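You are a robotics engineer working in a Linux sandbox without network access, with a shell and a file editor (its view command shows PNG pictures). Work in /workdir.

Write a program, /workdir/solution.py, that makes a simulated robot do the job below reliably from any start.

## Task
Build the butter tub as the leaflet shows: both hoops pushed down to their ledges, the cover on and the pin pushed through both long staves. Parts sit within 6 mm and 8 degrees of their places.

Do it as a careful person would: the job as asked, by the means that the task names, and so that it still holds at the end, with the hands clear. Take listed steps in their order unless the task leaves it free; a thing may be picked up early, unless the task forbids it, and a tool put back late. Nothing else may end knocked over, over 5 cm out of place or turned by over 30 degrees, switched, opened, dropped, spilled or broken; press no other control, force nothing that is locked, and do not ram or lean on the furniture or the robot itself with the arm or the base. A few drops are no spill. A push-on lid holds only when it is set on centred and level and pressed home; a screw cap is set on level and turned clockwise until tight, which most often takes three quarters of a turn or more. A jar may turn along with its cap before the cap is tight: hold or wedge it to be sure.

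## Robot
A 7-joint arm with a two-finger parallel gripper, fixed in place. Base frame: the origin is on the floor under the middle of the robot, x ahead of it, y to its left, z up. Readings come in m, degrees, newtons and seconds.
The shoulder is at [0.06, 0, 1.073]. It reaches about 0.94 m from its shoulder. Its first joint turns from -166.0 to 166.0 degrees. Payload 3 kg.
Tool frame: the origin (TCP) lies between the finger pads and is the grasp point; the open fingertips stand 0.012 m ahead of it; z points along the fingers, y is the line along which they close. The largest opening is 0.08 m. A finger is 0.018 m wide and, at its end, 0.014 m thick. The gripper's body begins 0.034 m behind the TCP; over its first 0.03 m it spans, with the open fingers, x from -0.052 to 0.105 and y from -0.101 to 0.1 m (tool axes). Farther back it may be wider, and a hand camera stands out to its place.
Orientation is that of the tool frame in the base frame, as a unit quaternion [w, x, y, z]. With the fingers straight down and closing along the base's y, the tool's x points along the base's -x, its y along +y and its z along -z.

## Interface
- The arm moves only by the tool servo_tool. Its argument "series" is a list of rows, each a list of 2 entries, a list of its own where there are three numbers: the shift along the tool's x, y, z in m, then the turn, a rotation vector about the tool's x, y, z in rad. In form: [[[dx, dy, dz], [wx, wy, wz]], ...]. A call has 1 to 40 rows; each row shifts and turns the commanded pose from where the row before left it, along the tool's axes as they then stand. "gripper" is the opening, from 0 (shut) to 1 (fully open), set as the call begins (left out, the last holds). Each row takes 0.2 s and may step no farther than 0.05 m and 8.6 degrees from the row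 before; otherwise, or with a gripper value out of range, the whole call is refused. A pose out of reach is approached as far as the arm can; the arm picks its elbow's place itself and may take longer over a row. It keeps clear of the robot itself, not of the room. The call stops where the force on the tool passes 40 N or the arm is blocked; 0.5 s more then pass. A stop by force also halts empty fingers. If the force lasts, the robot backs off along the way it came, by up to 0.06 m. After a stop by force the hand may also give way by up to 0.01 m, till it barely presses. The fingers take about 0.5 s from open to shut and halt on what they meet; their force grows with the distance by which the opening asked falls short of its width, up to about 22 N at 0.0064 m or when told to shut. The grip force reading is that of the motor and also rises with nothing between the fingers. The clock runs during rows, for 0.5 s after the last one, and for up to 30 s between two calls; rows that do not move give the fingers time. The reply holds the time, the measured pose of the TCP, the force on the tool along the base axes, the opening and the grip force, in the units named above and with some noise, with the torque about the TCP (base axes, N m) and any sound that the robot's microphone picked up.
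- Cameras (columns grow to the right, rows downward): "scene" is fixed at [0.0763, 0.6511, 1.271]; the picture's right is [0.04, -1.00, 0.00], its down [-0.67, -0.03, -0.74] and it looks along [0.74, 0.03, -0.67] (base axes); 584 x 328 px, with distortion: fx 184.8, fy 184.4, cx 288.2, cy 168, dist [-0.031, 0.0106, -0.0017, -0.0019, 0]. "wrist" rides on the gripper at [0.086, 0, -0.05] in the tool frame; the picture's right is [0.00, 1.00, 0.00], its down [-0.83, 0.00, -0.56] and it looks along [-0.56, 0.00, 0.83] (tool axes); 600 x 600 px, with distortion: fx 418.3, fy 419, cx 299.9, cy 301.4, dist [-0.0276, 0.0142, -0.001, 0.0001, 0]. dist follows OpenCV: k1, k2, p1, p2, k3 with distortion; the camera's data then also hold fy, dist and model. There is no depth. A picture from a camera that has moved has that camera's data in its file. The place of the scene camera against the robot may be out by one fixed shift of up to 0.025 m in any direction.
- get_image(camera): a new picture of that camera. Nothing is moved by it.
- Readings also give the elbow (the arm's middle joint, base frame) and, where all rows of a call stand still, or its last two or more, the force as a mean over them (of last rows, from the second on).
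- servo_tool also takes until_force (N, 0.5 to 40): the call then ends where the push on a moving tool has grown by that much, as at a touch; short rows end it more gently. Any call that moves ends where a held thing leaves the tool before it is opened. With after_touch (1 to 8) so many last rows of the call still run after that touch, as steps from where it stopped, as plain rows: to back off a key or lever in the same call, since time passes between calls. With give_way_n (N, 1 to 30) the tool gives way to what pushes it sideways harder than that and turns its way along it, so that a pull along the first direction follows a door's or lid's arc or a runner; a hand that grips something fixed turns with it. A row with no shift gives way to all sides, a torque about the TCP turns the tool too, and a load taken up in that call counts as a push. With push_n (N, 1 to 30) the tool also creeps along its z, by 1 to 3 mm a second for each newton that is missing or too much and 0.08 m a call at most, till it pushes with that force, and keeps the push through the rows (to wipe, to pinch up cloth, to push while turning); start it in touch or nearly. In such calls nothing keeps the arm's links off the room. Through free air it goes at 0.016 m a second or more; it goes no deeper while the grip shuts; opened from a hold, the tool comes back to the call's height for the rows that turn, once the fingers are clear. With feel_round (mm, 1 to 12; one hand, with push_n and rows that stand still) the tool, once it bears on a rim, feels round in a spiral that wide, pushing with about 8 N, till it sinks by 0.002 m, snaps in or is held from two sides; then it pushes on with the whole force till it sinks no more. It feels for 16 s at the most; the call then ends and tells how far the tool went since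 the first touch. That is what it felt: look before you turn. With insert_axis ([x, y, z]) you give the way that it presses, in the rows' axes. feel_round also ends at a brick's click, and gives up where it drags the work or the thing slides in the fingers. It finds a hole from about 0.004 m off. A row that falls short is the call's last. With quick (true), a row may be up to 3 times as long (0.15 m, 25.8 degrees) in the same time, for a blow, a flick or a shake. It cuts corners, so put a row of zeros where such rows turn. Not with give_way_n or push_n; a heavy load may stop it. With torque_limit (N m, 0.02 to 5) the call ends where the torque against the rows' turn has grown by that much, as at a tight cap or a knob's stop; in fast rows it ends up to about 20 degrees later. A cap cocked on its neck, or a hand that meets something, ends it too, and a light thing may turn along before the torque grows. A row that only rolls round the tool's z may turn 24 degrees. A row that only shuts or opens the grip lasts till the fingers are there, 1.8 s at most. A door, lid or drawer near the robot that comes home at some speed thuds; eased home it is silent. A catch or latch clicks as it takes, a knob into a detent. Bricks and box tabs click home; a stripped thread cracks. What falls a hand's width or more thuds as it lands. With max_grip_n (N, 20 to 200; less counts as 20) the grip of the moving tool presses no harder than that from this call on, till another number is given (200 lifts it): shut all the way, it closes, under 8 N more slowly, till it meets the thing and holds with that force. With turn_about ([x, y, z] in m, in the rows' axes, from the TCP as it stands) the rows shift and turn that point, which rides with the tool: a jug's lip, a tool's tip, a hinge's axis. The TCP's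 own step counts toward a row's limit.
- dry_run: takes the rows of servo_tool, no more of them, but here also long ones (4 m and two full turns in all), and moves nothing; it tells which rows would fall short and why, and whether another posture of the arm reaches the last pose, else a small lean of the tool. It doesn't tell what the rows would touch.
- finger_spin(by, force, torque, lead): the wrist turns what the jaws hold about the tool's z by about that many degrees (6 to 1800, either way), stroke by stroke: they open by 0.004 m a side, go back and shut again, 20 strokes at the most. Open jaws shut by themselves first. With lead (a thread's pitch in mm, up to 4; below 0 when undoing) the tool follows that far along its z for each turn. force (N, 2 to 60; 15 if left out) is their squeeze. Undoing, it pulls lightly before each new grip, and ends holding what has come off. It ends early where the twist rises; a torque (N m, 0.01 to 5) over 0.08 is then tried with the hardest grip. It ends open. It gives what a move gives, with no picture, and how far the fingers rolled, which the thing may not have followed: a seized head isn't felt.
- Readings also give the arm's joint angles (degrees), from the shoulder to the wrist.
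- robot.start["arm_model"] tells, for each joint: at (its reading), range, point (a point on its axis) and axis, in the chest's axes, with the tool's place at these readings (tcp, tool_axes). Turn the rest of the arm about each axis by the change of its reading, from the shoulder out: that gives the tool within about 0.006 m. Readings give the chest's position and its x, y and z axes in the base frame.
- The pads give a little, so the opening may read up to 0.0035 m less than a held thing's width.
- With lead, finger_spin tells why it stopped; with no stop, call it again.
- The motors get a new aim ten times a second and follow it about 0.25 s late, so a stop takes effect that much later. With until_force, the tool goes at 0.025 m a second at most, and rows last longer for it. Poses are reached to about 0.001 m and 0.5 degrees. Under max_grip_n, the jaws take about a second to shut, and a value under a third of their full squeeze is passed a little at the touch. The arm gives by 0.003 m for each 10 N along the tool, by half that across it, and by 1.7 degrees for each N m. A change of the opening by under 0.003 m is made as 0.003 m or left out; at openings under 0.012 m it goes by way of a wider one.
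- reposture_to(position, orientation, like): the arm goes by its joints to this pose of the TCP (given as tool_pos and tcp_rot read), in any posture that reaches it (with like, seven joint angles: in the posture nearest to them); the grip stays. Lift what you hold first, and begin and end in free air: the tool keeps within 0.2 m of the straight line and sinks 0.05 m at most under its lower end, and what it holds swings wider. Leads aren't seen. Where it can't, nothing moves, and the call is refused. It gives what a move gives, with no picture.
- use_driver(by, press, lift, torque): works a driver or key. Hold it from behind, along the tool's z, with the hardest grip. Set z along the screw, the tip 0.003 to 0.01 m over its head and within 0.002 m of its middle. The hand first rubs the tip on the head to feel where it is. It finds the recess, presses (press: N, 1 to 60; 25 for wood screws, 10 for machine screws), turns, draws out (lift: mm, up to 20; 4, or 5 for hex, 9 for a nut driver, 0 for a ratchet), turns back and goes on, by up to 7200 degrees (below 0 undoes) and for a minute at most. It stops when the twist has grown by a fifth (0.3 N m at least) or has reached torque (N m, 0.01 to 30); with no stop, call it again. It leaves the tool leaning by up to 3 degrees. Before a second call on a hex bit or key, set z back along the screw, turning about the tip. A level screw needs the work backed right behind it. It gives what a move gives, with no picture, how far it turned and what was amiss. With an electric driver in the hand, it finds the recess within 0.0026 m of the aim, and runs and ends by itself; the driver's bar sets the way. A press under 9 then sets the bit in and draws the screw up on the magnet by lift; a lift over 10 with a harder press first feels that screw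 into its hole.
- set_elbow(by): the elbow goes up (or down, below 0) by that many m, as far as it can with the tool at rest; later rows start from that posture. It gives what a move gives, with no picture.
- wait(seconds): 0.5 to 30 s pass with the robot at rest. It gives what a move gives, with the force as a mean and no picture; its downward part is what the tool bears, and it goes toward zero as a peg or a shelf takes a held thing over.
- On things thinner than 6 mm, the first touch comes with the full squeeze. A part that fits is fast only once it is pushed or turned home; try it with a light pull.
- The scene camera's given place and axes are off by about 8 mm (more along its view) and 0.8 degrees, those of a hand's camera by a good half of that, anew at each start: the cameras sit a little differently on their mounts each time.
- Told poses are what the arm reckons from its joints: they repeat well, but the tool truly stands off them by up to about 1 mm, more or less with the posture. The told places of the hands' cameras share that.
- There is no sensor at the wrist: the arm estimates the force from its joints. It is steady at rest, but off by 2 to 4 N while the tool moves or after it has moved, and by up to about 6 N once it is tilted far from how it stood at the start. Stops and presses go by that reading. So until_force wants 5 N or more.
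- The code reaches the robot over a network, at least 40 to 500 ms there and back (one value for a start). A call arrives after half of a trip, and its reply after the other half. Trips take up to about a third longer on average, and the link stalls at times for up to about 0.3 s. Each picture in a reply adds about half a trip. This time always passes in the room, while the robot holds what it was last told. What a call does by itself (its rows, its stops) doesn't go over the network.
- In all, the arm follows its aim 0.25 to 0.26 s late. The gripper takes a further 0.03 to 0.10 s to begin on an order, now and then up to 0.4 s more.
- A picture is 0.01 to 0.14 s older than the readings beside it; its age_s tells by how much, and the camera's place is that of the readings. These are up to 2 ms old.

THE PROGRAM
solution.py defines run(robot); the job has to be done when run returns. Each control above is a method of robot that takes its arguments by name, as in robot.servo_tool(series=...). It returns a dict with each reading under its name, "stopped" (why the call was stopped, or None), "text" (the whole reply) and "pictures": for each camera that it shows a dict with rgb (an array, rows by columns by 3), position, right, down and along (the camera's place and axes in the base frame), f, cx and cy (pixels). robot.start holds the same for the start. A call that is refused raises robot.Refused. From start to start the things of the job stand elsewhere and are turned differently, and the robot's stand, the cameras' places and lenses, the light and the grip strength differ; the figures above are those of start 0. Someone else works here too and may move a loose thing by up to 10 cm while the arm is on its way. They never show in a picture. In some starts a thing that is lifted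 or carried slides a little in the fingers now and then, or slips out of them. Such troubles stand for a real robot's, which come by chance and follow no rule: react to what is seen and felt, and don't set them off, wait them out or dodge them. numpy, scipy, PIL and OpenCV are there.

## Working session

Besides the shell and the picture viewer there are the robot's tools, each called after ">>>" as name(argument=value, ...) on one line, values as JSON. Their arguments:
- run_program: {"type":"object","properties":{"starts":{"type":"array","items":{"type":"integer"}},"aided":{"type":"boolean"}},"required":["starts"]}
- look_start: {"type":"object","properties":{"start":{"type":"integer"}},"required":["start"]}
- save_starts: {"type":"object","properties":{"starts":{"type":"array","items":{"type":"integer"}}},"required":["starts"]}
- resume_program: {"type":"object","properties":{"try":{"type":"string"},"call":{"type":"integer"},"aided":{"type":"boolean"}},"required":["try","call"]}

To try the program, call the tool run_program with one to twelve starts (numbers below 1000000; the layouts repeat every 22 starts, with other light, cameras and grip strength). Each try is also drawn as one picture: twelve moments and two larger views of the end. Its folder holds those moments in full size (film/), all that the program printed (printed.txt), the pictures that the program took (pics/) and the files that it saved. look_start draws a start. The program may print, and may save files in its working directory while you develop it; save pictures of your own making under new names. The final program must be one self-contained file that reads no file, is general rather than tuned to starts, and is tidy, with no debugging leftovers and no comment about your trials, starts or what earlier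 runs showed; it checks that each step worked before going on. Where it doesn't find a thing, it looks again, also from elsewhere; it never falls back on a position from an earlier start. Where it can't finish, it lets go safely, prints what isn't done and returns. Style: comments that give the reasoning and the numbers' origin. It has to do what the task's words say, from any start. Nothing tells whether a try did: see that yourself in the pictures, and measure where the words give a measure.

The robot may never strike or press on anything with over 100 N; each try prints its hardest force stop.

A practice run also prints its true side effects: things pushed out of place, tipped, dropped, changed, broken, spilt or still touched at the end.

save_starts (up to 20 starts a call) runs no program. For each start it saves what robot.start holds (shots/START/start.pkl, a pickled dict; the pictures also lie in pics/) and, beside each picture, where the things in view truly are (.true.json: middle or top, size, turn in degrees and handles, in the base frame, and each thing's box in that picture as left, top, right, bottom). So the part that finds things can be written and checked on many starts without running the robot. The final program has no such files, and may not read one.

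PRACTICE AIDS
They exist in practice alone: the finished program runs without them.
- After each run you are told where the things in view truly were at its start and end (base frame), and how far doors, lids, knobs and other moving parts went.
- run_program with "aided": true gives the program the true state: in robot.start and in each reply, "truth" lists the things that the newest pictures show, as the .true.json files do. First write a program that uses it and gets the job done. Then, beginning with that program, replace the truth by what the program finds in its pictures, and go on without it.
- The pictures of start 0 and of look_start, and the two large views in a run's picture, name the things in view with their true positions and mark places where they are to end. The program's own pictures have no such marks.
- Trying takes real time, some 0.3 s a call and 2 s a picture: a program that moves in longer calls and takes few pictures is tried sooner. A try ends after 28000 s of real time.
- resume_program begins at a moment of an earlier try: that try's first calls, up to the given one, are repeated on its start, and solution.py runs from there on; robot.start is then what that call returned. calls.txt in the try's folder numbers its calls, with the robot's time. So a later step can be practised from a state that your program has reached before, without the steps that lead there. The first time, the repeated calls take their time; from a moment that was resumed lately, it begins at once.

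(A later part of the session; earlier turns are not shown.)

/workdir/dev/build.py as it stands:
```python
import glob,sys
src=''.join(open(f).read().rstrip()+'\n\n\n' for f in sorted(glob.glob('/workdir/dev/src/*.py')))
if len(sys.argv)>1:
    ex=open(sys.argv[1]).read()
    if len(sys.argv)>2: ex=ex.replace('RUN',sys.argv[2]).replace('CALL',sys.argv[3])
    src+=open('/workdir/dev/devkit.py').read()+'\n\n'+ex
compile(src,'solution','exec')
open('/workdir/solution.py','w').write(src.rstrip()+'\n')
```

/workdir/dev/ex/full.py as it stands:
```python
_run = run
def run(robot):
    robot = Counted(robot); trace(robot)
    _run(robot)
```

```bash
cd /workdir/dev && cat src/82_places.py src/86_hand.py; python build.py ex/full.py
```

```text
# ------------------------------------------------------------------ places, and sliding what cannot be gripped

BOARD_AREA = np.array([(-430, -215), (430, 115)]) * MM
TABLE_AREA = np.array([(-570, -232), (560, 260)]) * MM      # what there is of the table round the board
SHORT_TOP, LONG_TOP = GROOVE_FLOOR + SHORT.height, GROOVE_FLOOR + LONG.height
# Heights over the board: the hoops' lower rims on their ledges, the cover's plug within the staves.
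HOME = {LIGHT_HOOP: 0.059, DARK_HOOP: 0.102, COVER: SHORT_TOP - 8 * MM}


def within(points, area, margin=0.0):
    return ((points[..., :2] > area[0] + margin) & (points[..., :2] < area[1] - margin)).all(-1)


def groove_place(scene, k, out=0.0, aside=0.0, along=0.0):
    """The k-th of ten places round the tub, leaning by so many degrees and shifted along the groove.

    The stave comes from outside, where its bevels have room, but steeply: then it wedges
    its neighbours aside, whereas a level push would slide the tub.
    """
    turn = k * 36 * DEG
    local = pose(rot(2, turn + along / GROOVE_RADIUS)) @ pose(p=(GROOVE_RADIUS, 0, GROOVE_FLOOR))
    local = local @ nudged(np.eye(4), np.array([7, 0, 12]) * MM, np.array([0, 0, 0, -aside, out, 0]) * DEG)
    outside = 0.08 * UP + 0.016 * level_dir(turn)
    return Place(scene.tub, local, [0.028 * UP, outside, outside + 0.01 * UP], 0.05 * out, name=k)


def groove_places(scene, k):
    """A stave that leans outward rights itself when let go; one that leans inward may stay so.

    It goes midway between two neighbours, and keeps 0.9 of the joint's 1.4 mm from a single one.
    Next to a long stave, a lean out and away from it makes room for the hand's body.
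    """
    offsets = {side: apply(inv(groove_place(scene, j).T) @ scene.built[j].T, 0.1 * UP)[1]
               for side, j in ((-1, (k - 1) % 10), (1, (k + 1) % 10)) if j in scene.built}
    along = (np.mean(list(offsets.values())) if len(offsets) == 2
             else sum(side * min(0, side * offset + 0.5 * MM) for side, offset in offsets.items()))
    away = {1: 1, 4: -1}.get(k % 5)
    return [groove_place(scene, k, 0.7, 0, along)] + ([groove_place(scene, k, 2, away, along)] if away and len(offsets) < 2 else [])


def final_places(scene, shape):
    """Where a hoop, the cover or the pin is let go. The tub slides before the arm feels a level push, so their way in is watched."""
    def on_long_staves(*point):
        return [apply(inv(scene.tub.T) @ scene.built[k].T, np.array(point) * MM) for k in (0, 5)]

    if shape is PIN:
        # Along the line between the two holes, till the head is 1.5 mm from the stave.
        # The tip meets them 143 and 27 mm before that. The hand looks just past each, so that a miss hardly moves the tub.
        near, far = on_long_staves(8, 0, HOLE_HEIGHT / MM)
        back = unit(near - far)
        return [Place(scene.tub, pose(axes(back, -UP), near - 0.1435 * back), [d * MM * back for d in (11, 21, 40, 85, 125, 137, 158)],
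                      name=shape, slack=3 * MM, beyond=0, watched=True)]
    # The cover ends pressed home. A hoop is led over the short staves till the inner finger is about to meet them.
    end = HOME[shape] if shape is COVER else SHORT_TOP - 6 * MM
    shorts = np.mean([apply(inv(scene.tub.T) @ scene.built[k].T, SHORT.height * UP) for k in range(10)], 0) * [1, 1, 0]
    tops = on_long_staves(0, 0, LONG.height / MM)
    entry = [np.mean(tops, 0) * [1, 1, 0] - shorts + (LONG_TOP + height - end) * UP for height in (-0.014, 0.012)]
    return [Place(scene.tub, pose(axes(UP, tops[0] - tops[1]), shorts + end * UP), entry, name=shape, slack=3 * MM, watched=True,
                  **({"beyond": 7 * MM, "force": 15} if shape is COVER else {"beyond": 0}))]


def pushing_way(scene, shape, sides):
    """A posture over a hoop and the tool's poses down to its ledge, from the first of these sides that has room; or None.

    The shut fingers lie along the hoop, with their inner edge 3.6 mm in from its rim and so 1 mm off
    the staves. The hand leans out so that its body clears them too.
    """
    obstacles = scene.obstacles(*(p for p in scene.built.values() if p.shape is not LONG))
    for side, lean in product(sides, np.array([15, 22]) * DEG):
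        R = axes((-np.sin(lean), 0, -np.cos(lean)), (1, 0, 0))
        edge = np.array([shape.radius - 1.35 * MM, 0, HOME[shape] + 0.017 + 3.6 * MM * np.tan(lean)])
        home = scene.tub.T @ pose(rot(2, side * DEG)) @ pose(R, edge - R @ (-9 * MM, 0, 12 * MM))
        above = shifted(home, (SHORT_TOP + 0.035 - edge[2]) * UP)
        way = between(above, shifted(home, -7 * MM * UP), 0.015, 1)
        if gaps(placed(way, hand_boxes(0.0)), obstacles).min() > 2 * MM:
            for q in postures(above)[::7][:4]:
                down = follow(q, way)
                if down is not None and gaps(link_boxes(down), obstacles).min() > 0.012:
                    return q, above, home
    return None


def place_of(scene, part):
    """The name of the place that a part is in, or None. A hoop has its place once it is round the long staves."""
    shape, T = part.shape, inv(scene.tub.T) @ part.T
    if shape in STAVES:
        k = int(round(heading(T[:3, 3]) / (36 * DEG))) % 10
        there = np.all(np.less(apart(part.T, groove_place(scene, k).T), (5 * MM, 7 * DEG)))
        return k if there and shape is stave_for(k) else None
    if shape is PIN:
        ends = apply(T, [(0, 0, 0), (0, 0, 0.145)]) - (GROOVE_FLOOR + HOLE_HEIGHT) * UP
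        there = norm(ends[:, 1:], axis=1).max() < 0.01 and abs(ends[1, 0] - 0.064) < 5 * MM and ends[0, 0] < -0.07
    elif shape is COVER:
        there = norm(T[:3, 3] - HOME[shape] * UP) < 4 * MM and T[2, 2] > np.cos(4 * DEG)
    else:
        there = norm(T[:2, 3]) < 0.012 and HOME[shape] - 0.01 < T[2, 3] < LONG_TOP - 0.005 and T[2, 2] > np.cos(20 * DEG)
    return shape if there else None


def finished_tub(scene):
    """The boxes of all ten staves in their places."""
    return boxes_of([Part(stave_for(k), groove_place(scene, k).T) for k in range(10)])


def is_free(place, part, scene, margin):
    """Whether the loose parts leave room for this part in the place and on its way in."""
    others = np.concatenate([scene.clutter, boxes_of([p for p in scene.loose if p is not part])])
    poses = shifted(place.T, np.array([np.zeros(3)] + place.entry))
    return gaps(placed(poses, part.shape.boxes), others).min() > margin


def slot_places(scene, part):
    """The free slots of the racks: a stave stands in one while the hand takes a new grip."""
    places = [Place(scene.board, pose(rot(2, turn), (x * MM, y * MM, 0)) @ pose(p=(-7 * MM, 0, 0)), [0.045 * UP], 1.0)
              for x, y, turn in product(RACK_SLOTS, RACK_ROWS, (0, np.pi))]
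    places = [place for place in places if is_free(place, part, scene, 7 * MM)]
    lying = [p.middle for p in scene.loose if p is not part and p.shape in STAVES and p.T[2, 2] < 0.9]
    for place in places:        # a stave that stands is in the way of those that lie near
        place.cost += sum(0.15 * np.exp(-norm((middle - place.T[:3, 3])[:2]) / 0.08) for middle in lying)
        place.cost += 6 * max(0, out_from_shoulder(place.T[:3, 3]) - 0.66)
    return places


def resting(shape, flat_down=True):
    """The pose of a part that lies on the plane z = 0 with its middle over the origin and its length along x."""
    if shape is PIN:                            # on its head and its tip
        R, support = rot(1, 88 * DEG), (9.9, 0, 145)
    elif shape in STAVES and flat_down:
        R, support = axes((1, 0, 0), UP), (0, 0, 0)
    elif shape in STAVES:                       # on its thickest step and its top
        R, support = rot(1, 90 * DEG + np.arctan(6 * MM / (shape.height - 0.057))), (14, 0, 52)
    else:
        R, support = np.eye(3), (0, 0, 0)
    return pose(R, -np.r_[(R @ shape.middle)[:2], (R @ support)[2] * MM])


def lying_places(scene, part, avoid=()):
    """Roomy places to lay a part on the board, in good reach, clear of the tub and far from the points to avoid."""
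    shape, board = part.shape, scene.board
    x, y = np.meshgrid(np.arange(-0.41, 0.42, 0.025), np.arange(-0.2, 0.11, 0.025))
    spots = np.c_[x.ravel(), y.ravel(), 0 * x.ravel()]
    spots = spots[norm(spots - apply(inv(board.T), scene.tub.T[:3, 3]), axis=1) > 0.15]
    others = np.concatenate([scene.clutter, board.boxes[1:], boxes_of(scene.parts(part, board)), finished_tub(scene)])
    base = 2 * np.abs(out_from_shoulder(apply(board.T, spots)) - 0.55)
    for point in avoid:
        base += np.exp(-norm((apply(board.T, spots) - point)[:, :2], axis=1) / 0.08)
    places = []
    turns = np.arange(1 if shape in HOOPS else 12) * 30 * DEG
    for flat_down, turn in product((True, False)[:1 + (shape in STAVES)], turns):
        local = pose(rot(2, turn), spots) @ resting(shape, flat_down)
        room = gaps(placed(board.T @ local, shape.boxes), others, 0.045).min(1)
        on_board = within(apply(local, shape.points[::5]), BOARD_AREA, -6 * MM).all(1)
        cost = np.where(on_board & (room > 7 * MM), base + 20 * (0.045 - room), np.inf)
        for _ in range(2):
            k = cost.argmin()
            if cost[k] < np.inf:
                places.append(Place(board, local[k], [0.05 * UP], 2 + cost[k], slack=0.015))
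                cost[norm(spots - spots[k], axis=1) < 0.08] = np.inf
    return sorted(places, key=lambda place: place.cost)


def slides(scene, part):
    """Level motions that bring a lying part to where the fingers have room beside it, the shortest first.

    Each is the motion, the pose in which the part should come to lie, and whether it sinks on the way.
    """
    shape, board = part.shape, scene.board
    lie = resting(shape, part.T[2, 0] > 0)
    length = 0 if shape is COVER else 2
    yaw = heading(board.T[:3, :3].T @ part.T[:3, length])
    steps = np.array([np.zeros(3)] + [d * MM * level_dir(a) for d in (12, 24, 38, 55, 80, 115, 160, 220)
                                      for a in np.r_[np.arange(16) * np.pi / 8, yaw, yaw + np.pi]])
    turns = np.array([0, -10, 10, -22, 22, -38, 38, -60, 60]) * DEG
    steps, turns = np.repeat(steps, len(turns), 0), np.tile(turns, len(steps))
    spots = apply(inv(board.T), part.middle) * [1, 1, 0] + steps
    ends = pose(rot(2, yaw + turns), spots) @ lie
    rim = apply(ends, shape.points[::5])
    # It has to end with its middle well on the board, or wholly on the table.
    on_board = within(spots, BOARD_AREA, 0.024) & (part.middle[2] > board.T[2, 3] + 2 * MM)
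    on_table = ~within(rim, BOARD_AREA, -2 * MM).any(1) & within(rim, TABLE_AREA).all(1)
    ends = board.T @ shifted(ends, -BOARD_THICKNESS * on_table[:, None] * UP)
    others = scene.parts(part)
    standing = np.concatenate([scene.clutter, boxes_of([p for p in others if p is not board]), board.boxes[1:]])
    live = np.flatnonzero(on_board | on_table)
    live = live[gaps(placed(ends[live], shape.boxes), standing).min(1) > MM]

    def motions(share):
        R = rot(2, share * turns[live])
        return pose(R, part.middle - R @ part.middle + share * steps[live] @ board.T[:3, :3].T)

    fixed = np.concatenate([solid(others), scene.tub.boxes])
    least = min(gaps(placed(part.T, shape.core), fixed).min() - 0.7 * MM, MM)
    for share in (0.1, 0.2, 0.35, 0.5, 0.65, 0.8, 1):
        live = live[gaps(placed(motions(share) @ part.T, shape.core), fixed).min(1) > least]
    # The room for the fingers beside the best few places along its length.
    sides = np.array([box((x - 11, x + 11), (side * 24, side * 45), (3, 40))
                      for x in np.linspace(-0.7, 0.7, 5) * shape.size / MM for side in (-1, 1)])
    frames = board.T @ pose(rot(2, yaw + turns[live]), spots[live] - BOARD_THICKNESS * on_table[live, None] * UP)
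    room = gaps(placed(frames, sides), np.concatenate([standing, board.boxes[:1]]), 0.02)
    room = np.sort(room.reshape(len(live), 5, 2).min(2), 1)[:, -3:]
    cost = (norm(steps[live], axis=1) / 0.1 + np.abs(turns[live]) / (50 * DEG) + (room < 2 * MM).sum(1) * 0.5
            + 6 * np.maximum(0, out_from_shoulder(frames[:, :3, 3]) - 0.68))
    moves = motions(1)
    return [(moves[k], ends[live[k]], abs(apply(ends[live[k]], shape.middle)[2] - part.middle[2]) > 2 * MM)
            for k in np.argsort(cost) if room[k, -1] > 2 * MM]


def finger_path(scene, part, motion):
    """A posture over the part and the tool's poses by which the shut fingertips press on it and slide it; or None."""
    shape = part.shape
    if shape in STAVES and part.T[2, 0] > 0:
        points = [(14, 0, 30), (11, 0, 75), (8, 0, shape.height / MM - 17)]
    elif shape in STAVES:                       # between the two places on which it rests
        points = [(0, 0, z) for z in np.linspace(66, shape.height / MM - 22, 3)]
    else:
        points = [(x, 0, 32) for x in (-22, 0, 22)] if shape is COVER else [(0, 0, z) for z in (40, 90, 158)]
    points = apply(part.T, np.array(points) * MM) + (shape is PIN) * np.outer((5, 5, 9.9), UP) * MM
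    length = part.T[:3, 0 if shape is COVER else 2]
    turn = to_rotvec(motion[:3, :3])[2]
    # Pressed where it moves the most, the part turns with the fingers.
    order = np.argsort(-norm(apply(motion, points) - points, axis=1)) if abs(turn) > DEG else (1, 0, 2)
    tool, obstacles = hand_boxes(0.0), scene.obstacles(part)
    for lean, point, across in product((0, 18, -18, 32, -32), points[list(order)], (0, 90)):
        for closing in (rot(2, (across + flip) * DEG) @ unit(length * [1, 1, 0]) for flip in (0, 180)):
            way = from_rotvec(lean * DEG * closing) @ -UP
            side = np.cross(closing, way)
            start = pose(axes(way, side), point - 0.012 * way + 9 * MM * np.sign(np.round(side[2], 3)) * side)
            R = rot(2, np.linspace(0, turn, 9))
            moved = np.linspace(part.middle, apply(motion, part.middle), 9)
            path = pose(R, moved - R @ part.middle) @ start
            above = shifted(start, 0.04 * UP)
            route_poses = np.concatenate([between(above, start, 0.02, 1), path, [shifted(path[-1], 0.04 * UP)]])
            if gaps(placed(route_poses, tool), obstacles).min() > 1.5 * MM:
                for q in postures(above)[::9][:3]:
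                    if follow(q, route_poses) is not None:
                        return q, path
    return None
# ------------------------------------------------------------------ handling the parts


class Hand:
    """Takes, carries, sets down and slides parts. Each step is checked by touch or by sight."""

    def __init__(self, scene):
        self.scene, self.arm = scene, scene.arm
        self.part = self.grip = self.width = None       # what it holds, and that part's pose in the tool frame

    @property
    def boxes(self):
        held = placed(self.grip, self.part.shape.boxes) if self.part else NO_BOXES
        return np.concatenate([hand_boxes(self.arm.opening), held])

    def go(self, q, goal):
        travel(self.arm, q, goal, self.boxes, self.scene.obstacles(self.part))

    def glance(self, part, views):
        """A last look, for someone may have moved the part meanwhile. Gives the small motion by which its pose changed."""
        scene, view, before = self.scene, self.arm.picture(), part.T
        here = scene.refit(part, [view], (4, 3, 2))
        if here.shown > 150 and (here.score < 0.3 or norm(here.middle - part.middle) > 6 * MM):
            scene.views = []
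            raise Trouble(f"the {part.shape.name} seems to have moved")
        part.T = scene.refit(part, views + [view], (3, 2, 2)).T
        scene.views = []
        return part.T @ inv(before)

    def take(self, part, hold, views):
        arm = self.arm
        opening = opening_for(hold.width, PLAY)
        arm.grip(opening)
        # A symmetric part is from now on reckoned in the turn for which the grasp was planned.
        part.failed, part.T = [inv(hold.T) @ part.T @ T for T in part.failed], hold.T
        goal = hold.T @ hold.grasp
        self.go(hold.q_empty, shifted(goal, hold.way))
        goal = self.glance(part, views) @ goal
        part.failed.append(inv(part.T) @ goal)
        # Where the bite is small, the fingertips go on till they feel what the part lies on.
        deeper = 2.5 * MM * hold.shallow
        arm.servo(shifted(goal, hold.way))
        if arm.feel(goal, shifted(goal, -deeper * UP)) < deeper + 2.5 * MM:
            arm.grip(0)
            self.width = hold.width
            if self.is_gripping():
                self.part, self.grip = part, inv(arm.T) @ part.T
                return self.lift(hold)
            arm.grip(opening)
        arm.feel(shifted(goal, hold.way), force=15)
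        raise Trouble(f"the fingers did not get hold of the {part.shape.name}")

    def is_gripping(self):
        # The pads give by up to 3.5 mm.
        return max(self.width - 5 * MM, 0.35 * self.width) < self.arm.opening < self.width + 2.5 * MM

    def lift(self, hold):
        """Lift the part free, and see that it still sits well enough in the fingers to be carried."""
        arm, part, start, way, gripped = self.arm, self.part, self.arm.T, hold.laden[-1], self.grip
        if arm.feel(shifted(start, 0.3 * way), force=14) > 4 * MM and self.is_gripping():
            arm.servo(start)
            self.let_go(hold.way)
            raise Trouble(f"the {part.shape.name} is caught on something")
        arm.servo(shifted(start, way), step=0.015)
        if not self.measure():
            arm.feel(start, force=6)
            self.let_go(hold.way)
            self.scene.look_round(part.middle)
            raise Trouble(f"the {part.shape.name} was not to be seen in the fingers")
        if apart(inv(gripped), inv(self.grip))[0] > 6 * MM and point_gaps(arm.T[None, :3, 3], part.boxes).min() > 3 * MM:
            raise Trouble(f"the {part.shape.name} has slid to the ends of the fingers")

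    def measure(self):
        """See how the part sits in the fingers, for it may slide or swing. Gives the view, if it shows that."""
        arm, part, view = self.arm, self.part, self.arm.picture(with_fingers=True)
        if not self.is_gripping():
            self.part = None
            self.scene.forget(part)
            self.let_go(0.03 * UP)
            self.scene.look_round(arm.T[:3, 3], 0.16)
            raise Trouble(f"the {part.shape.name} slipped out of the fingers")
        cover = np.concatenate([placed(arm.T, grown(fingers(arm.opening + MM), -0.5 * MM)), solid(self.scene.built.values())])
        held = held_pose(part.shape, arm.T, self.grip, view, cover)
        if held:
            if part.shape is PIN:       # its roll cannot be seen
                held.T = pose(axes(held.T[:3, 2], (arm.T @ self.grip)[:3, 0]), held.T[:3, 3])
            self.grip, part.T = inv(arm.T) @ held.T, held.T
        return held and view

    def bring(self, places):
        """Carry the part to where the way into the best of the places begins; gives the hold and a view from there."""
        obstacles = self.scene.obstacles(self.part)
        for _ in range(3):
            planned = inv(self.grip)
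            grasp = Grasps(planned[None], np.array([self.width]), np.zeros(1), np.zeros(1), np.zeros(1, bool))
            plan = first(cheapest([drops(self.part.shape, grasp, places, obstacles, squeeze)], obstacles)
                         for squeeze in (0, 1.5 * MM, 3 * MM))
            if not plan:
                break
            try:
                self.go(plan[0].q_laden, shifted(plan[0].T @ planned, plan[0].laden[-1]))
            finally:
                view = self.measure()
            if not view:
                break
            if np.all(np.less(apart(planned, inv(self.grip)), (2 * MM, 2 * DEG))):
                return plan[0], view
        raise Trouble(f"held as it is, the {self.part.shape.name} cannot be put there")

    def put(self, places):
        """Set the part down in one of the places, and let go once it is felt to rest there. Gives the place."""
        arm, part = self.arm, self.part
        # If it catches on an edge, it tries a little to each side.
        for aside in ((0, 0), (0, 0), (1.5, 0), (-1.5, 0), (0, 1.5), (0, -1.5)):
            hold, view = self.bring(places)
            place, places = hold.place, [hold.place]
            if place.frame is self.scene.tub and not self.sees_tub(view):
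                raise Trouble("the tub is not where it was")
            if self.enter(place, pose(p=(*np.multiply(aside, MM), 0)) @ inv(place.T) @ hold.T):
                part.T, part.failed = arm.T @ self.grip, []
                self.let_go(hold.way)
                return place
        raise Trouble(f"the {part.shape.name} does not go in")

    def sees_tub(self, view):
        """Refit the tub to a view past the held part."""
        self.part.T = self.arm.T @ self.grip
        in_front = np.concatenate([placed(self.arm.T, fingers(self.arm.opening)), self.part.boxes])
        return self.scene.refit_tub([view], grown(in_front, MM))

    def enter(self, place, local):
        """Lead the held part to this pose in the place's frame. If it does not get there, lead it out again and give False."""
        arm, back = self.arm, unit(place.entry[0])
        offsets, passed, start = place.entry[::-1] + [np.zeros(3)], [arm.aim], place.frame.middle
        for leg in list(zip(offsets, offsets[1:])) if place.watched else [offsets]:
            last, grip = leg[-1] is offsets[-1], self.grip
            way = [shifted(place.T @ local @ inv(grip), offset) for offset in leg]
            arm.feel(*way, shifted(way[-1], -last * place.beyond * back), force=place.force if last else 6, step=0.004)
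            passed += way
            off = arm.T[:3, 3] - way[-1][:3, 3]
            if dot(off, back) > place.slack or norm(np.cross(off, back)) > 3 * MM or not self.is_gripping():
                break
            view = place.watched and self.measure()
            if view and not (self.sees_tub(view) and dot(start - place.frame.middle, back) < 3 * MM
                             and np.all(np.less(apart(grip, self.grip), (5 * MM, 4 * DEG)))):
                break
        else:
            return True
        arm.feel(*[T for T in passed[:0:-1] if dot(T[:3, 3] - arm.T[:3, 3], back) > -MM], passed[0], force=15)
        return False

    def put_anyhow(self):
        """However the part may hang, lower it over the roomiest spot in reach till it touches, and let go."""
        arm, scene = self.arm, self.scene
        x, y = np.meshgrid(np.arange(-0.36, 0.37, 0.03), np.arange(-0.15, 0.06, 0.03))
        spots = apply(scene.board.T, np.c_[x.ravel(), y.ravel(), 0 * x.ravel()])
        tall = boxes_of(p for p in scene.parts(self.part) if p is scene.tub or p.middle[2] > scene.floor + 0.05)
        low = np.concatenate([scene.board.boxes[1:], boxes_of(scene.parts(self.part, scene.board))])
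        merit = (np.minimum(point_gaps(spots, np.concatenate([scene.clutter, tall])).min(1), 0.2)
                 + np.minimum(point_gaps(spots, low).min(1), 0.1)
                 - np.maximum(0, out_from_shoulder(spots) - 0.62) - 0.1 * norm(spots - arm.T[:3, 3], axis=1))
        spot = spots[merit.argmax()]
        above = pose(axes(-UP, arm.T[:3, 0] - arm.T[:3, 2]), spot + 0.2 * UP)
        try:
            options = np.concatenate([postures(above @ pose(rot(2, a * DEG)))[:1] for a in range(0, 360, 45)])
            q = options[np.abs(options - arm.q).max(1).argmin()]
            self.go(q, tool_pose(q))
        finally:
            arm.feel(shifted(arm.T, (spot[2] + 0.012 - arm.T[2, 3]) * UP), force=6)
            scene.forget(self.part)
            self.let_go(0.06 * UP)
        scene.look_round(spot)

    def let_go(self, way):
        self.arm.grip(opening_for(self.width, RELEASE))
        self.part = None
        self.arm.feel(shifted(self.arm.aim, way), force=15)

    def withdraw(self):
        """End with an empty hand, clear of the work."""
        if self.part:
            self.put_anyhow()
        if self.scene.board:
            self.scene.rise()

    def straighten(self, stave, place):
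        """Close the fingers round the top of a leaning stave, where that top belongs."""
        arm, play = self.arm, 0.013
        grasps = grasps_of(stave.shape)
        grasps = grasps[(grasps.width < 9 * MM) & (grasps.T[:, 2, 2] < -0.97)]
        obstacles = self.scene.obstacles(stave)
        plan = cheapest([holds(place.T, grasps, play, [MM * UP], obstacles)], obstacles)
        if plan:
            goal, self.width = place.T @ plan[0].grasp, plan[0].width
            arm.grip(opening_for(self.width, play))
            self.go(plan[0].q_empty, shifted(goal, plan[0].way))
            if arm.feel(goal) < 2.5 * MM:
                arm.grip(0)
                stave.T = place.T
            self.let_go(plan[0].way)

    def push_hoop(self, shape, sides):
        """Push a hoop down from one of these sides. Gives how far over its ledge it stays, or None if there is no way."""
        arm, found = self.arm, pushing_way(self.scene, shape, sides)
        if not found:
            return None
        q, above, home = found
        arm.grip(0)
        self.go(q, above)
        arm.feel(shifted(home, -7 * MM * UP), force=10, step=0.004)
        height = arm.T[2, 3] - home[2, 3] + 1.5 * MM        # the pads and the ledge give by that much
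        arm.servo(above)
        return height

    def slide(self, move, views):
        """Press the shut fingertips on a lying part, whose pads grip better than wood on wood, and slide it."""
        arm, part = self.arm, move.part
        found = finger_path(self.scene, part, move.motion)
        if not found:
            raise Trouble(f"the fingers cannot get at the {part.shape.name} to slide it")
        q, path = found
        arm.grip(0)
        self.go(q, shifted(path[0], 0.04 * UP))
        self.glance(part, views)
        arm.feel(shifted(path[0], -7 * MM * UP), force=6, step=0.004)
        height = arm.T[2, 3] - path[0, 2, 3]
        if abs(height) < 6 * MM:
            if move.sinks:
                arm.servo(rest=3, push_n=8)
                arm.servo(*shifted(path[1:], height * UP), step=0.003, turn=2 * DEG, push_n=8)
            else:
                # The arm gives by 3 mm for each 10 N, so this presses with about 8 N.
                arm.servo(shifted(path[0], (height - 2 * MM) * UP))
                arm.feel(*shifted(path[1:], (height - 2 * MM) * UP), force=15)
        arm.aim = arm.T
        done = norm((arm.T[:3, 3] - path[-1, :3, 3])[:2]) < 0.01
        part.T = move.end if done else pose(arm.T[:3, :3], np.r_[arm.T[:2, 3], path[0, 2, 3]]) @ inv(path[0]) @ part.T
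        arm.servo(shifted(arm.T, 0.04 * UP))


def held_pose(shape, tool, grip, view, cover):
    """The held part as fitted to one view, from its last grip and from ways in which it may have slipped; or None."""
    def attempt(T, reaches):
        return rate(fit(Part(shape, T), [view], cover, reaches, LOOSE / 4), [view], cover)

    def slipped(swings, tilts, shifts):
        return np.array([tool @ pose(rot(1, swing * DEG) @ rot(0, tilt * DEG), (x * MM, 0, z * MM)) @ grip
                         for swing, tilt, (x, z) in product(swings, tilts, shifts)])

    def likeliest(guesses, count):
        i = np.flatnonzero(shape.crease)[::2]
        along = shape.along[i] @ np.swapaxes(guesses[:, :3, :3], 1, 2)
        value, shown = view.evidence(apply(guesses, shape.points[i]), along, view.broad_edges())
        merit = np.minimum(value, 1).sum(1) / (shown.sum(1) + 0.3 * len(i))
        return [attempt(T, (8, 5, 3, 2, 2)) for T in guesses[np.argsort(-merit)[:count]]]

    def best(fits, least):
        # The part has to lie between the pads.
        fits = [f for f in fits if f.score > least and point_gaps(apply(tool, [0.008 * UP]), f.boxes).min() < 0.011]
        return max(fits, key=lambda f: f.gain, default=None)

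    near = [attempt(tool @ grip, reaches) for reaches in ((4, 3, 2, 2), (12, 8, 5, 3, 2, 2))]
    if not best(near, 0.66):
        down = -tool[2, [0, 2]]
        shifts = [d * down + step for d in range(0, 25, 3) for step in ((0, 0), (3, 0), (-3, 0), (0, 3), (0, -3))]
        near += likeliest(slipped(range(-9, 10, 3), range(-8, 9, 2), shifts), 20)
    ticks = np.arange(-15, 16, 3)
    return (best(near, 0.55) or best(likeliest(slipped(np.arange(-90, 91, 2.5), [0], list(product(ticks, ticks))), 15), 0.6)
            or best(near, 0.45) or best([f for f in near if apart(f.T, tool @ grip)[0] < 2 * MM], 0.3))
```

>>> run_program(starts=[0,1,2,3], aided=true)

```text
start 0: the program ran to its end; ended at 4173 s after 2585 calls; force stops 0; side effects: none; picture: runs/029_start0/film.png
truly, at the start (base frame, m): long stave middle [0.381, 0.594, 0.734], turned 12.0 degrees; short stave middle [0.177, 0.463, 0.731], turned -53.0 degrees; short stave middle [0.421, 0.486, 0.754], turned -147.0 degrees; short stave middle [0.349, 0.367, 0.753], turned -148.0 degrees; short stave middle [0.483, 0.135, 0.746], turned 120.0 degrees; long stave middle [0.245, 0.66, 0.727], turned -30.0 degrees; short stave middle [0.477, 0.227, 0.736], turned 48.0 degrees; short stave middle [0.402, 0.523, 0.792], turned -112.0 degrees; short stave middle [0.457, 0.205, 0.753], turned 139.0 degrees; short stave middle [0.5, 0.316, 0.792], turned -115.0 degrees; light hoop middle [0.735, 0.149, 0.738], turned -45.0 degrees; dark hoop middle [0.756, -0.138, 0.738], turned -125.0 degrees; tub cover middle [0.897, 0.043, 0.746], turned -67.0 degrees; locking pin middle [0.575, 0.455, 0.733], turned -128.0 degrees; stave board middle [0.559, 0.219, 0.736], turned -45.0 degrees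; tub bottom middle [0.594, 0.255, 0.744], turned -45.0 degrees
truly, at the end (base frame, m): long stave middle [0.54, 0.259, 0.825], turned 171.0 degrees; short stave middle [0.177, 0.463, 0.726], turned -87.0 degrees; short stave middle [0.429, 0.484, 0.753], turned -146.0 degrees; short stave middle [0.358, 0.364, 0.752], turned -149.0 degrees; short stave middle [0.488, 0.137, 0.737], turned -165.0 degrees; long stave middle [0.622, 0.014, 0.737], turned 104.0 degrees; short stave middle [0.479, 0.236, 0.737], turned 23.0 degrees; short stave middle [0.407, 0.518, 0.792], turned -111.0 degrees; short stave middle [0.459, 0.199, 0.751], turned 130.0 degrees; short stave middle [0.239, 0.417, 0.792], turned -44.0 degrees; light hoop middle [0.743, 0.145, 0.738], turned -45.0 degrees; dark hoop middle [0.766, -0.141, 0.738], turned -125.0 degrees; tub cover middle [0.905, 0.04, 0.746], turned -67.0 degrees; locking pin middle [0.581, 0.451, 0.734], turned -127.0 degrees; tub bottom middle [0.601, 0.25, 0.744], turned -45.0 degrees; stave board middle [0.566, 0.214, 0.736], turned -45.0 degrees
084 c163] in hand gap 37.2 True [0.2 0.1 0.1] [-0.  -0.   0.1]
   feel short 26.4 F [ 2.1 -2.9  0.6] stopped in row 9: the force on the tool changed by
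  [2534 t4089 c163] ENTER FAILED
   held s0.55   [2536 t4090 c163] in hand gap 37.2 True [ 0.3 -0.2 -0.1] [ 0.  -0.1  0.2]
   feel short 26.0 F [ 0.4 -2.8  2. ] stopped in row 9: the force on the tool changed by
  [2538 t4096 c163] ENTER FAILED
   held s0.54   [2540 t4097 c163] in hand gap 37.2 True [-0.3  0.2  0.1] [ 0.1 -0.1 -0.1]
   feel short 26.4 F [ 1.1 -2.6  0.1] stopped in row 9: the force on the tool changed by
  [2542 t4102 c163] ENTER FAILED
[2542 t4102 c163] Trouble: the long stave does not go in
   held s0.56   [2544 t4103 c164] in hand gap 37.2 True [ 0.2  0.7 -0. ] [ 0.2 -0.  -0. ]
   feel short 26.4 F [ 2.6 -1.9  0.3] stopped in row 9: the force on the tool changed by
  [2546 t4108 c164] ENTER FAILED
   held s0.54   [2548 t4109 c164] in hand gap 37.2 True [ 0.3 -0.1 -0.2] [-0.1 -0.1 -0.1]
   feel short 26.2 F [ 1.2 -0.9  1. ] stopped in row 9: the force on the tool changed by
  [2550 t4115 c164] ENTER FAILED
   held s0.58   [2553 t4117 c164] in hand gap 37.2 True [ 0.  -0.5  0.2] [ 0.1 -0.1  0.3]
   feel short 26.3 F [ 2.5 -0.3  0.7] stopped in row 9: the force on the tool changed by
  [2555 t4122 c164] ENTER FAILED
   held s0.54   [2557 t4123 c165] in hand gap 37.2 True [-0.1  0.3 -0.1] [-0.  -0.  -0.2]
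   feel short 26.3 F [ 1.6 -1.2 -0.7] stopped in row 9: the force on the tool changed by
  [2559 t4129 c165] ENTER FAILED
   held s0.55   [2561 t4130 c165] in hand gap 37.2 True [0.  0.  0.1] [0.  0.1 0.1]
   feel short 26.3 F [ 1.8 -0.2  1.1] stopped in row 9: the force on the tool changed by
  [2563 t4135 c165] ENTER FAILED
   held s0.59   [2565 t4136 c166] in hand gap 37.2 True [ 0.6  0.4 -0.2] [ 0.  -0.2 -0.1]
   feel short 25.8 F [ 1.5 -2.5  0.2] stopped in row 9: the force on the tool changed by
  [2567 t4142 c166] ENTER FAILED
[2567 t4142 c166] Trouble: the long stave does not go in
   held s0.70   [2573 t4152 c166] in hand gap 37.2 True [ 0.3 -0.9  0.3] [-0.2 -0.1  0.2]
   feel short 4.1 F [-0.1 -0.5  2.1] stopped in row 15: the force on the tool changed b
   tub True s0.60 [ 0.1  0.  -0. ] [-0. -0.  0.]
   tub True s0.60 [-0. -0. -0.] [ 0. -0.  0.]
  TUB doubt [] 5:0.72(-1.2,0.5)
checkpoint 2585  t=4172 cpu=166
Not done: the staves, putting the light hoop on, pushing the light hoop down, putting the dark hoop on, pushing the dark hoop down, putting the cover on, putting the pin on.

start 1: the program ran to its end; ended at 1127 s after 738 calls; force stops 0; side effects: none; picture: runs/029_start1/film.png
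truly, at the start (base frame, m): long stave middle [0.029, 0.752, 0.725], turned -12.0 degrees; short stave middle [0.191, 0.496, 0.736], turned -82.0 degrees; short stave middle [-0.018, 0.654, 0.753], turned 100.0 degrees; short stave middle [0.234, 0.662, 0.736], turned -149.0 degrees; short stave middle [0.089, 0.553, 0.775], turned -16.0 degrees; long stave middle [0.183, 0.736, 0.735], turned -95.0 degrees; short stave middle [0.056, 0.596, 0.784], turned 10.0 degrees; short stave middle [0.012, 0.56, 0.794], turned -45.0 degrees; short stave middle [-0.099, 0.669, 0.732], turned 135.0 degrees; short stave middle [0.271, 0.613, 0.792], turned -123.0 degrees; light hoop middle [0.516, 0.314, 0.738], turned -51.0 degrees; dark hoop middle [0.484, 0.103, 0.738], turned -45.0 degrees; tub cover middle [0.612, 0.202, 0.746], turned -45.0 degrees; locking pin middle [0.276, 0.266, 0.737], turned 83.0 degrees; tub bottom middle [0.346, 0.431, 0.744], turned -45.0 degrees; stave board middle [0.311, 0.396, 0.736], turned -45.0 degrees
truly, at the end (base frame, m): long stave middle [0.389, 0.387, 0.825], turned -45.0 degrees; short stave middle [0.191, 0.471, 0.736], turned 4.0 degrees; short stave middle [-0.02, 0.659, 0.746], turned 33.0 degrees; short stave middle [0.375, 0.487, 0.797], turned 62.0 degrees; short stave middle [0.099, 0.586, 0.737], turned 143.0 degrees; long stave middle [0.303, 0.476, 0.825], turned 135.0 degrees; short stave middle [0.402, 0.459, 0.797], turned 27.0 degrees; short stave middle [0.407, 0.421, 0.797], turned -9.0 degrees; short stave middle [-0.1, 0.668, 0.733], turned 121.0 degrees; short stave middle [0.337, 0.492, 0.797], turned 99.0 degrees; light hoop middle [0.516, 0.314, 0.738], turned -51.0 degrees; dark hoop middle [0.485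, 0.102, 0.738], turned -45.0 degrees; tub cover middle [0.612, 0.201, 0.746], turned -45.0 degrees; locking pin middle [0.04, 0.456, 0.738], turned -45.0 degrees
tave True s0.80 2 [-0.  0.  0.] [ 0.  0. -0.]
  take w38 at [ 19.   0. 122.] way [-0.69  0.   -0.72] down -0.80 shallow
[627 t1101 c87] Trouble: reposture_to was refused: it found no way there; nothing moved
checkpoint 627  t=1101 cpu=87
[627 t1101 c88] MOVE short stave (-421,-98,16) up [ 0.99 -0.    0.16] -> 6 (-52,-39,67) c4.2
   update short stave True s0.80 2 [ 0. -0. -0.] [-0. -0.  0.]
  take w38 at [ 19.   0. 122.] way [-0.69  0.   -0.72] down -0.80 shallow
[628 t1104 c88] Trouble: reposture_to was refused: it found no way there; nothing moved
checkpoint 628  t=1104 cpu=88
[628 t1104 c88] MOVE short stave (-421,-98,16) up [ 0.99 -0.    0.16] -> 6 (-52,-39,67) c4.2
   update short stave True s0.80 2 [-0.  0.  0.] [ 0.  0. -0.]
  take w38 at [ 19.   0. 122.] way [-0.69  0.   -0.72] down -0.80 shallow
[629 t1107 c88] Trouble: reposture_to was refused: it found no way there; nothing moved
checkpoint 629  t=1107 cpu=88
[629 t1107 c88] MOVE short stave (-421,-98,16) up [ 0.99 -0.    0.16] -> 6 (-52,-39,67) c4.2
   update short stave True s0.80 2 [ 0. -0. -0.] [ 0. -0.  0.]
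  take w38 at [ 19.   0. 122.] way [-0.69  0.   -0.72] down -0.80 shallow
[630 t1110 c89] Trouble: reposture_to was refused: it found no way there; nothing moved
checkpoint 630  t=1110 cpu=89
[630 t1110 c89] MOVE short stave (-421,-98,16) up [ 0.99 -0.    0.16] -> 6 (-52,-39,67) c4.2
   update short stave True s0.80 2 [ 0. -0. -0.] [-0. -0.  0.]
  take w38 at [ 19.   0. 122.] way [-0.69  0.   -0.72] down -0.80 shallow
[631 t1113 c89] Trouble: reposture_to was refused: it found no way there; nothing moved
checkpoint 631  t=1113 cpu=89
[631 t1113 c89] MOVE short stave (-421,-98,16) up [ 0.99 -0.    0.16] -> 6 (-52,-39,67) c4.2
   update short stave True s0.80 2 [-0. -0.  0.] [-0.  0.  0.]
  take w38 at [ 19.   0. 122.] way [-0.69  0.   -0.72] down -0.80 shallow
[632 t1116 c89] Trouble: reposture_to was refused: it found no way there; nothing moved
checkpoint 632  t=1116 cpu=89
[632 t1116 c90] MOVE short stave (-421,-98,16) up [ 0.99 -0.    0.16] -> 6 (-52,-39,67) c4.2
   update short stave True s0.80 2 [ 0.  0. -0.] [ 0. -0. -0.]
  take w38 at [ 19.   0. 122.] way [-0.69  0.   -0.72] down -0.80 shallow
[633 t1119 c90] Trouble: reposture_to was refused: it found no way there; nothing moved
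checkpoint 633  t=1119 cpu=90
Not done: the staves, putting the light hoop on, pushing the light hoop down, putting the dark hoop on, pushing the dark hoop down, putting the cover on, putting the pin on.

start 2: the program ran to its end; ended at 2351 s after 1383 calls; force stops 1, the hardest at 43 N; side effects: none; picture: runs/029_start2/film.png
truly, at the start (base frame, m): long stave middle [0.191, 0.665, 0.82], turned -45.0 degrees; short stave middle [0.363, 0.591, 0.736], turned 84.0 degrees; short stave middle [0.046, 0.61, 0.732], turned -37.0 degrees; short stave middle [0.265, 0.449, 0.756], turned 45.0 degrees; short stave middle [0.165, 0.686, 0.792], turned -34.0 degrees; long stave middle [0.13, 0.641, 0.734], turned -6.0 degrees; short stave middle [0.269, 0.724, 0.736], turned -104.0 degrees; short stave middle [0.213, 0.554, 0.792], turned -88.0 degrees; short stave middle [0.209, 0.723, 0.792], turned 76.0 degrees; short stave middle [0.305, 0.478, 0.754], turned 58.0 degrees; light hoop middle [0.571, 0.25, 0.738], turned -22.0 degrees; dark hoop middle [0.617, 0.008, 0.738], turned 95.0 degrees; tub cover middle [0.784, 0.115, 0.746], turned 91.0 degrees; locking pin middle [0.33, 0.292, 0.747], turned -45.0 degrees
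truly, at the end (base frame, m): long stave middle [0.499, 0.354, 0.825], turned -43.0 degrees; short stave middle [0.363, 0.591, 0.736], turned 84.0 degrees; short stave middle [0.045, 0.611, 0.731], turned -35.0 degrees; short stave middle [0.444, 0.458, 0.797], turned 101.0 degrees; short stave middle [0.517, 0.388, 0.797], turned -8.0 degrees; long stave middle [0.411, 0.44, 0.825], turned 136.0 degrees; short stave middle [0.482, 0.453, 0.797], turned 64.0 degrees; short stave middle [0.511, 0.425, 0.797], turned 27.0 degrees; short stave middle [0.217, 0.797, 0.729], turned -57.0 degrees; short stave middle [0.395, 0.406, 0.797], turned 173.0 degrees; light hoop middle [0.571, 0.25, 0.738], turned -22.0 degrees; dark hoop middle [0.617, 0.008, 0.738], turned 95.0 degrees; tub cover middle [0.785, 0.114, 0.745], turned 91.0 degrees; locking pin middle [0.33, 0.292, 0.747], turned -45.0 degrees; tub bottom middle [0.456, 0.397, 0.744], turned -43.0 degrees; stave board middle [0.417, 0.361, 0.736], turned -45.0 degrees
19] MOVE short stave (-203,72,12) up [-1.    0.05 -0.07] -> slide (-203,84,6) cinf
   update short stave True s0.53 2 [ 0.6  0.3 -0.1] [ 0.1 -0.1  0.2]
[1278 t2148 c220] Trouble: the short stave seems to have moved
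checkpoint 1278  t=2148 cpu=220
[1278 t2148 c221] MOVE short stave (-203,72,12) up [-1.    0.05 -0.07] -> slide (-203,84,6) cinf
   update short stave True s0.52 2 [-0.3 -0.2 -0. ] [-0.1  0.1 -0.1]
[1291 t2173 c222] Trouble: the short stave seems to have moved
checkpoint 1291  t=2173 cpu=222
[1291 t2173 c224] MOVE short stave (-203,72,12) up [-1.    0.05 -0.07] -> slide (-203,84,6) cinf
   update short stave True s0.53 2 [ 0.4  0.1 -0.1] [ 0.  -0.   0.2]
[1304 t2197 c224] Trouble: the short stave seems to have moved
checkpoint 1304  t=2197 cpu=224
[1304 t2197 c226] MOVE short stave (-204,72,11) up [-1.    0.05 -0.07] -> slide (-204,84,6) cinf
   update short stave True s0.52 2 [-0.2  0.   0.1] [-0.   0.  -0.1]
[1317 t2222 c226] Trouble: the short stave seems to have moved
checkpoint 1317  t=2222 cpu=226
[1317 t2222 c228] MOVE short stave (-203,72,12) up [-1.    0.05 -0.07] -> slide (-203,84,6) cinf
   update short stave True s0.52 2 [ 0.5  0.  -0.1] [0.  0.  0.2]
[1330 t2246 c228] Trouble: the short stave seems to have moved
checkpoint 1330  t=2246 cpu=228
[1330 t2246 c230] MOVE short stave (-204,72,11) up [-1.    0.06 -0.07] -> slide (-204,84,6) cinf
   update short stave True s0.52 2 [0.  0.2 0.1] [ 0.1 -0.1  0.2]
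[1343 t2271 c230] Trouble: the short stave seems to have moved
checkpoint 1343  t=2271 cpu=230
[1343 t2271 c232] MOVE short stave (-203,72,11) up [-1.    0.06 -0.07] -> slide (-199,84,6) cinf
   update short stave True s0.52 2 [-0.4 -0.1 -0. ] [-0.   0.  -0.2]
[1356 t2295 c233] Trouble: the short stave seems to have moved
checkpoint 1356  t=2295 cpu=233
[1356 t2295 c234] MOVE short stave (-203,72,12) up [-1.    0.05 -0.07] -> slide (-203,84,6) cinf
   update short stave True s0.52 2 [ 0.3  0.1 -0.1] [0.  0.  0.1]
[1369 t2320 c235] Trouble: the short stave seems to have moved
checkpoint 1369  t=2320 cpu=235
[1369 t2320 c237] MOVE short stave (-204,73,11) up [-1.    0.06 -0.07] -> slide (-199,84,6) cinf
   update short stave True s0.51 2 [-0.5 -0.3  0.2] [-0.  -0.  -0.1]
[1382 t2344 c237] Trouble: the short stave seems to have moved
checkpoint 1382  t=2344 cpu=237
Not done: the staves, putting the light hoop on, pushing the light hoop down, putting the dark hoop on, pushing the dark hoop down, putting the cover on, putting the pin on.

start 3: the program ran to its end; ended at 1463 s after 977 calls; force stops 0; side effects: none; picture: runs/029_start3/film.png
truly, at the start (base frame, m): long stave middle [0.12, 0.554, 0.728], turned -74.0 degrees; short stave middle [0.595, 0.145, 0.736], turned 82.0 degrees; short stave middle [0.556, 0.49, 0.736], turned -47.0 degrees; short stave middle [0.513, 0.538, 0.792], turned -118.0 degrees; short stave middle [0.318, 0.474, 0.755], turned 45.0 degrees; long stave middle [0.235, 0.499, 0.756], turned 88.0 degrees; short stave middle [0.357, 0.427, 0.754], turned -139.0 degrees; short stave middle [0.508, 0.397, 0.792], turned -92.0 degrees; short stave middle [0.421, 0.642, 0.736], turned -131.0 degrees; short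 stave middle [0.28, 0.642, 0.73], turned -35.0 degrees; light hoop middle [0.735, 0.219, 0.738], turned -45.0 degrees; dark hoop middle [0.736, -0.01, 0.738], turned 34.0 degrees; tub cover middle [0.931, 0.09, 0.746], turned 139.0 degrees; locking pin middle [0.471, 0.222, 0.747], turned -45.0 degrees; stave board middle [0.559, 0.29, 0.736], turned -45.0 degrees; tub bottom middle [0.594, 0.325, 0.744], turned -45.0 degrees
truly, at the end (base frame, m): long stave middle [0.636, 0.282, 0.825], turned -45.0 degrees; short stave middle [0.533, 0.336, 0.797], turned 171.0 degrees; short stave middle [0.565, 0.271, 0.797], turned -118.0 degrees; long stave middle [0.551, 0.37, 0.825], turned 134.0 degrees; short stave middle [0.585, 0.387, 0.797], turned 98.0 degrees; short stave middle [0.539, 0.298, 0.797], turned -153.0 degrees; light hoop middle [0.594, 0.326, 0.798], turned 105.0 degrees; dark hoop middle [0.594, 0.326, 0.841], turned 77.0 degrees; tub cover middle [0.593, 0.326, 0.869], turned -46.0 degrees; locking pin middle [0.597, 0.322, 0.892], turned -46.0 degrees; tub bottom middle [0.594, 0.326, 0.744], turned -45.0 degrees; stave board middle [0.559, 0.29, 0.736], turned -45.0 degrees
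-0.   0.1 -0. ] [-0.  0. -0.]
  TUB doubt [] 0:0.73(-2.0,0.1) 1:0.78(-1.4,-0.3) 2:0.77(-1.5,-0.5) 3:0.45(-1.2,-0.5) 4:0.50(-1.4,-0.4) 5:0.66(-2.2,-0.9) 6:0.57(-1.9,0.0) 7:0.71(-2.2,-0.6) 8:0.71(-2.0,-0.3) 9:0.51(-1.5,-0.0)
   update cover True s0.63 3 [ 0.   0.  -0.2] [-0.1 -0.3  0. ]
checkpoint 907  t=1375 cpu=75
   tub True s0.54 [-0.   0.1  0. ] [ 0.  -0.   0.1]
   tub True s0.58 [0. 0. 0.] [ 0.  0. -0.]
  TUB doubt [] 0:0.70(-2.2,0.0) 1:0.78(-1.4,-0.3) 2:0.77(-1.5,-0.5) 3:0.45(-1.2,-0.5) 4:0.50(-1.4,-0.4) 5:0.62(-1.7,-0.7) 6:0.57(-1.9,0.0) 7:0.71(-2.2,-0.6) 8:0.71(-2.0,-0.3) 9:0.51(-1.5,-0.0)
[918 t1388 c76] MOVE pin (-14,-160,17) up [-0.98  0.2  -0.  ] -> pin (4,1,163) c0.2
   update pin True s0.72 2 [ 1.1 -0.1 -0.4] [-0.2 -0.5 -1.5]
  take w20 at [ -4.   0. 163.] way [ 0.79  0.   -0.62] down -0.79 
   glance [0.1 0.3 0.5]
   held s0.76   [939 t1416 c77] in hand gap 18.6 True [1.7 0.1 0.3] [-0.2 -0.3  0. ]
   held s0.86   [944 t1423 c77] in hand gap 18.6 True [0.6 0.6 0.1] [ 0.2 -0.3 -0. ]
   tub True s0.78 [-0.1  0.   0. ] [ 0. -0.  0.]
   held s0.82   [947 t1426 c77] in hand gap 18.6 True [-0.  -0.3  0.1] [-0. -0.  0.]
   tub True s0.75 [0.  0.1 0. ] [ 0. -0.  0.]
   held s0.85   [950 t1429 c77] in hand gap 18.6 True [ 0.5 -0.3 -0.2] [-0.1 -0.2  0. ]
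   tub True s0.67 [-0.  -0.1 -0. ] [-0. -0.  0.]
   held s0.80   [953 t1433 c77] in hand gap 18.6 True [-0.8  0.3  0. ] [0.1 0.2 0. ]
   tub True s0.54 [-0.5 -0.  -0. ] [ 0. -0. -0.]
   held s0.74   [956 t1438 c77] in hand gap 18.6 True [-2.6 -0.1  0. ] [-0.1  1.  -0. ]
   tub True s0.42 [-0.  -0.1 -0. ] [ 0. -0. -0.]
   feel short 1.6 F [-0.6  0.  -0.7] None
   held s0.75   [959 t1441 c77] in hand gap 18.6 True [-0.2 -0.1 -0.1] [0.1 0.2 0. ]
   tub True s0.42 [-0.  -0.1 -0. ] [ 0.  0. -0.]
   held s0.69   [962 t1444 c77] in hand gap 18.6 True [0.  0.2 0.2] [0.  0.1 0. ]
   tub True s0.36 [0.  0.2 0. ] [ 0.  0. -0.]
   held s0.68   [965 t1447 c77] in hand gap 18.6 True [-2.2  0.3 -0.2] [0.  0.5 0. ]
   tub True s0.43 [-0.1 -0.   0. ] [ 0. -0. -0.]
   tub True s0.46 [-0.  -0.2 -0. ] [ 0.  -0.   0.1]
   tub True s0.53 [ 0. -0. -0.] [ 0. -0.  0.]
  TUB doubt [] 0:0.84(-2.9,-0.0) 1:0.78(-1.4,-0.3) 2:0.77(-1.5,-0.5) 3:0.45(-1.2,-0.5) 4:0.50(-1.4,-0.4) 5:0.60(-2.0,-0.8) 6:0.57(-1.9,0.0) 7:0.71(-2.2,-0.6) 8:0.71(-2.0,-0.3) 9:0.51(-1.5,-0.0)
   update cover True s0.58 3 [-0.1 -0.  -0.1] [ 0.  -0.3 -0.1]
   update pin True s0.66 3 [ 4.5  0.  -2.8] [ 0.3 -0.8  3.1]
checkpoint 977  t=1462 cpu=79
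The tub is built.
```

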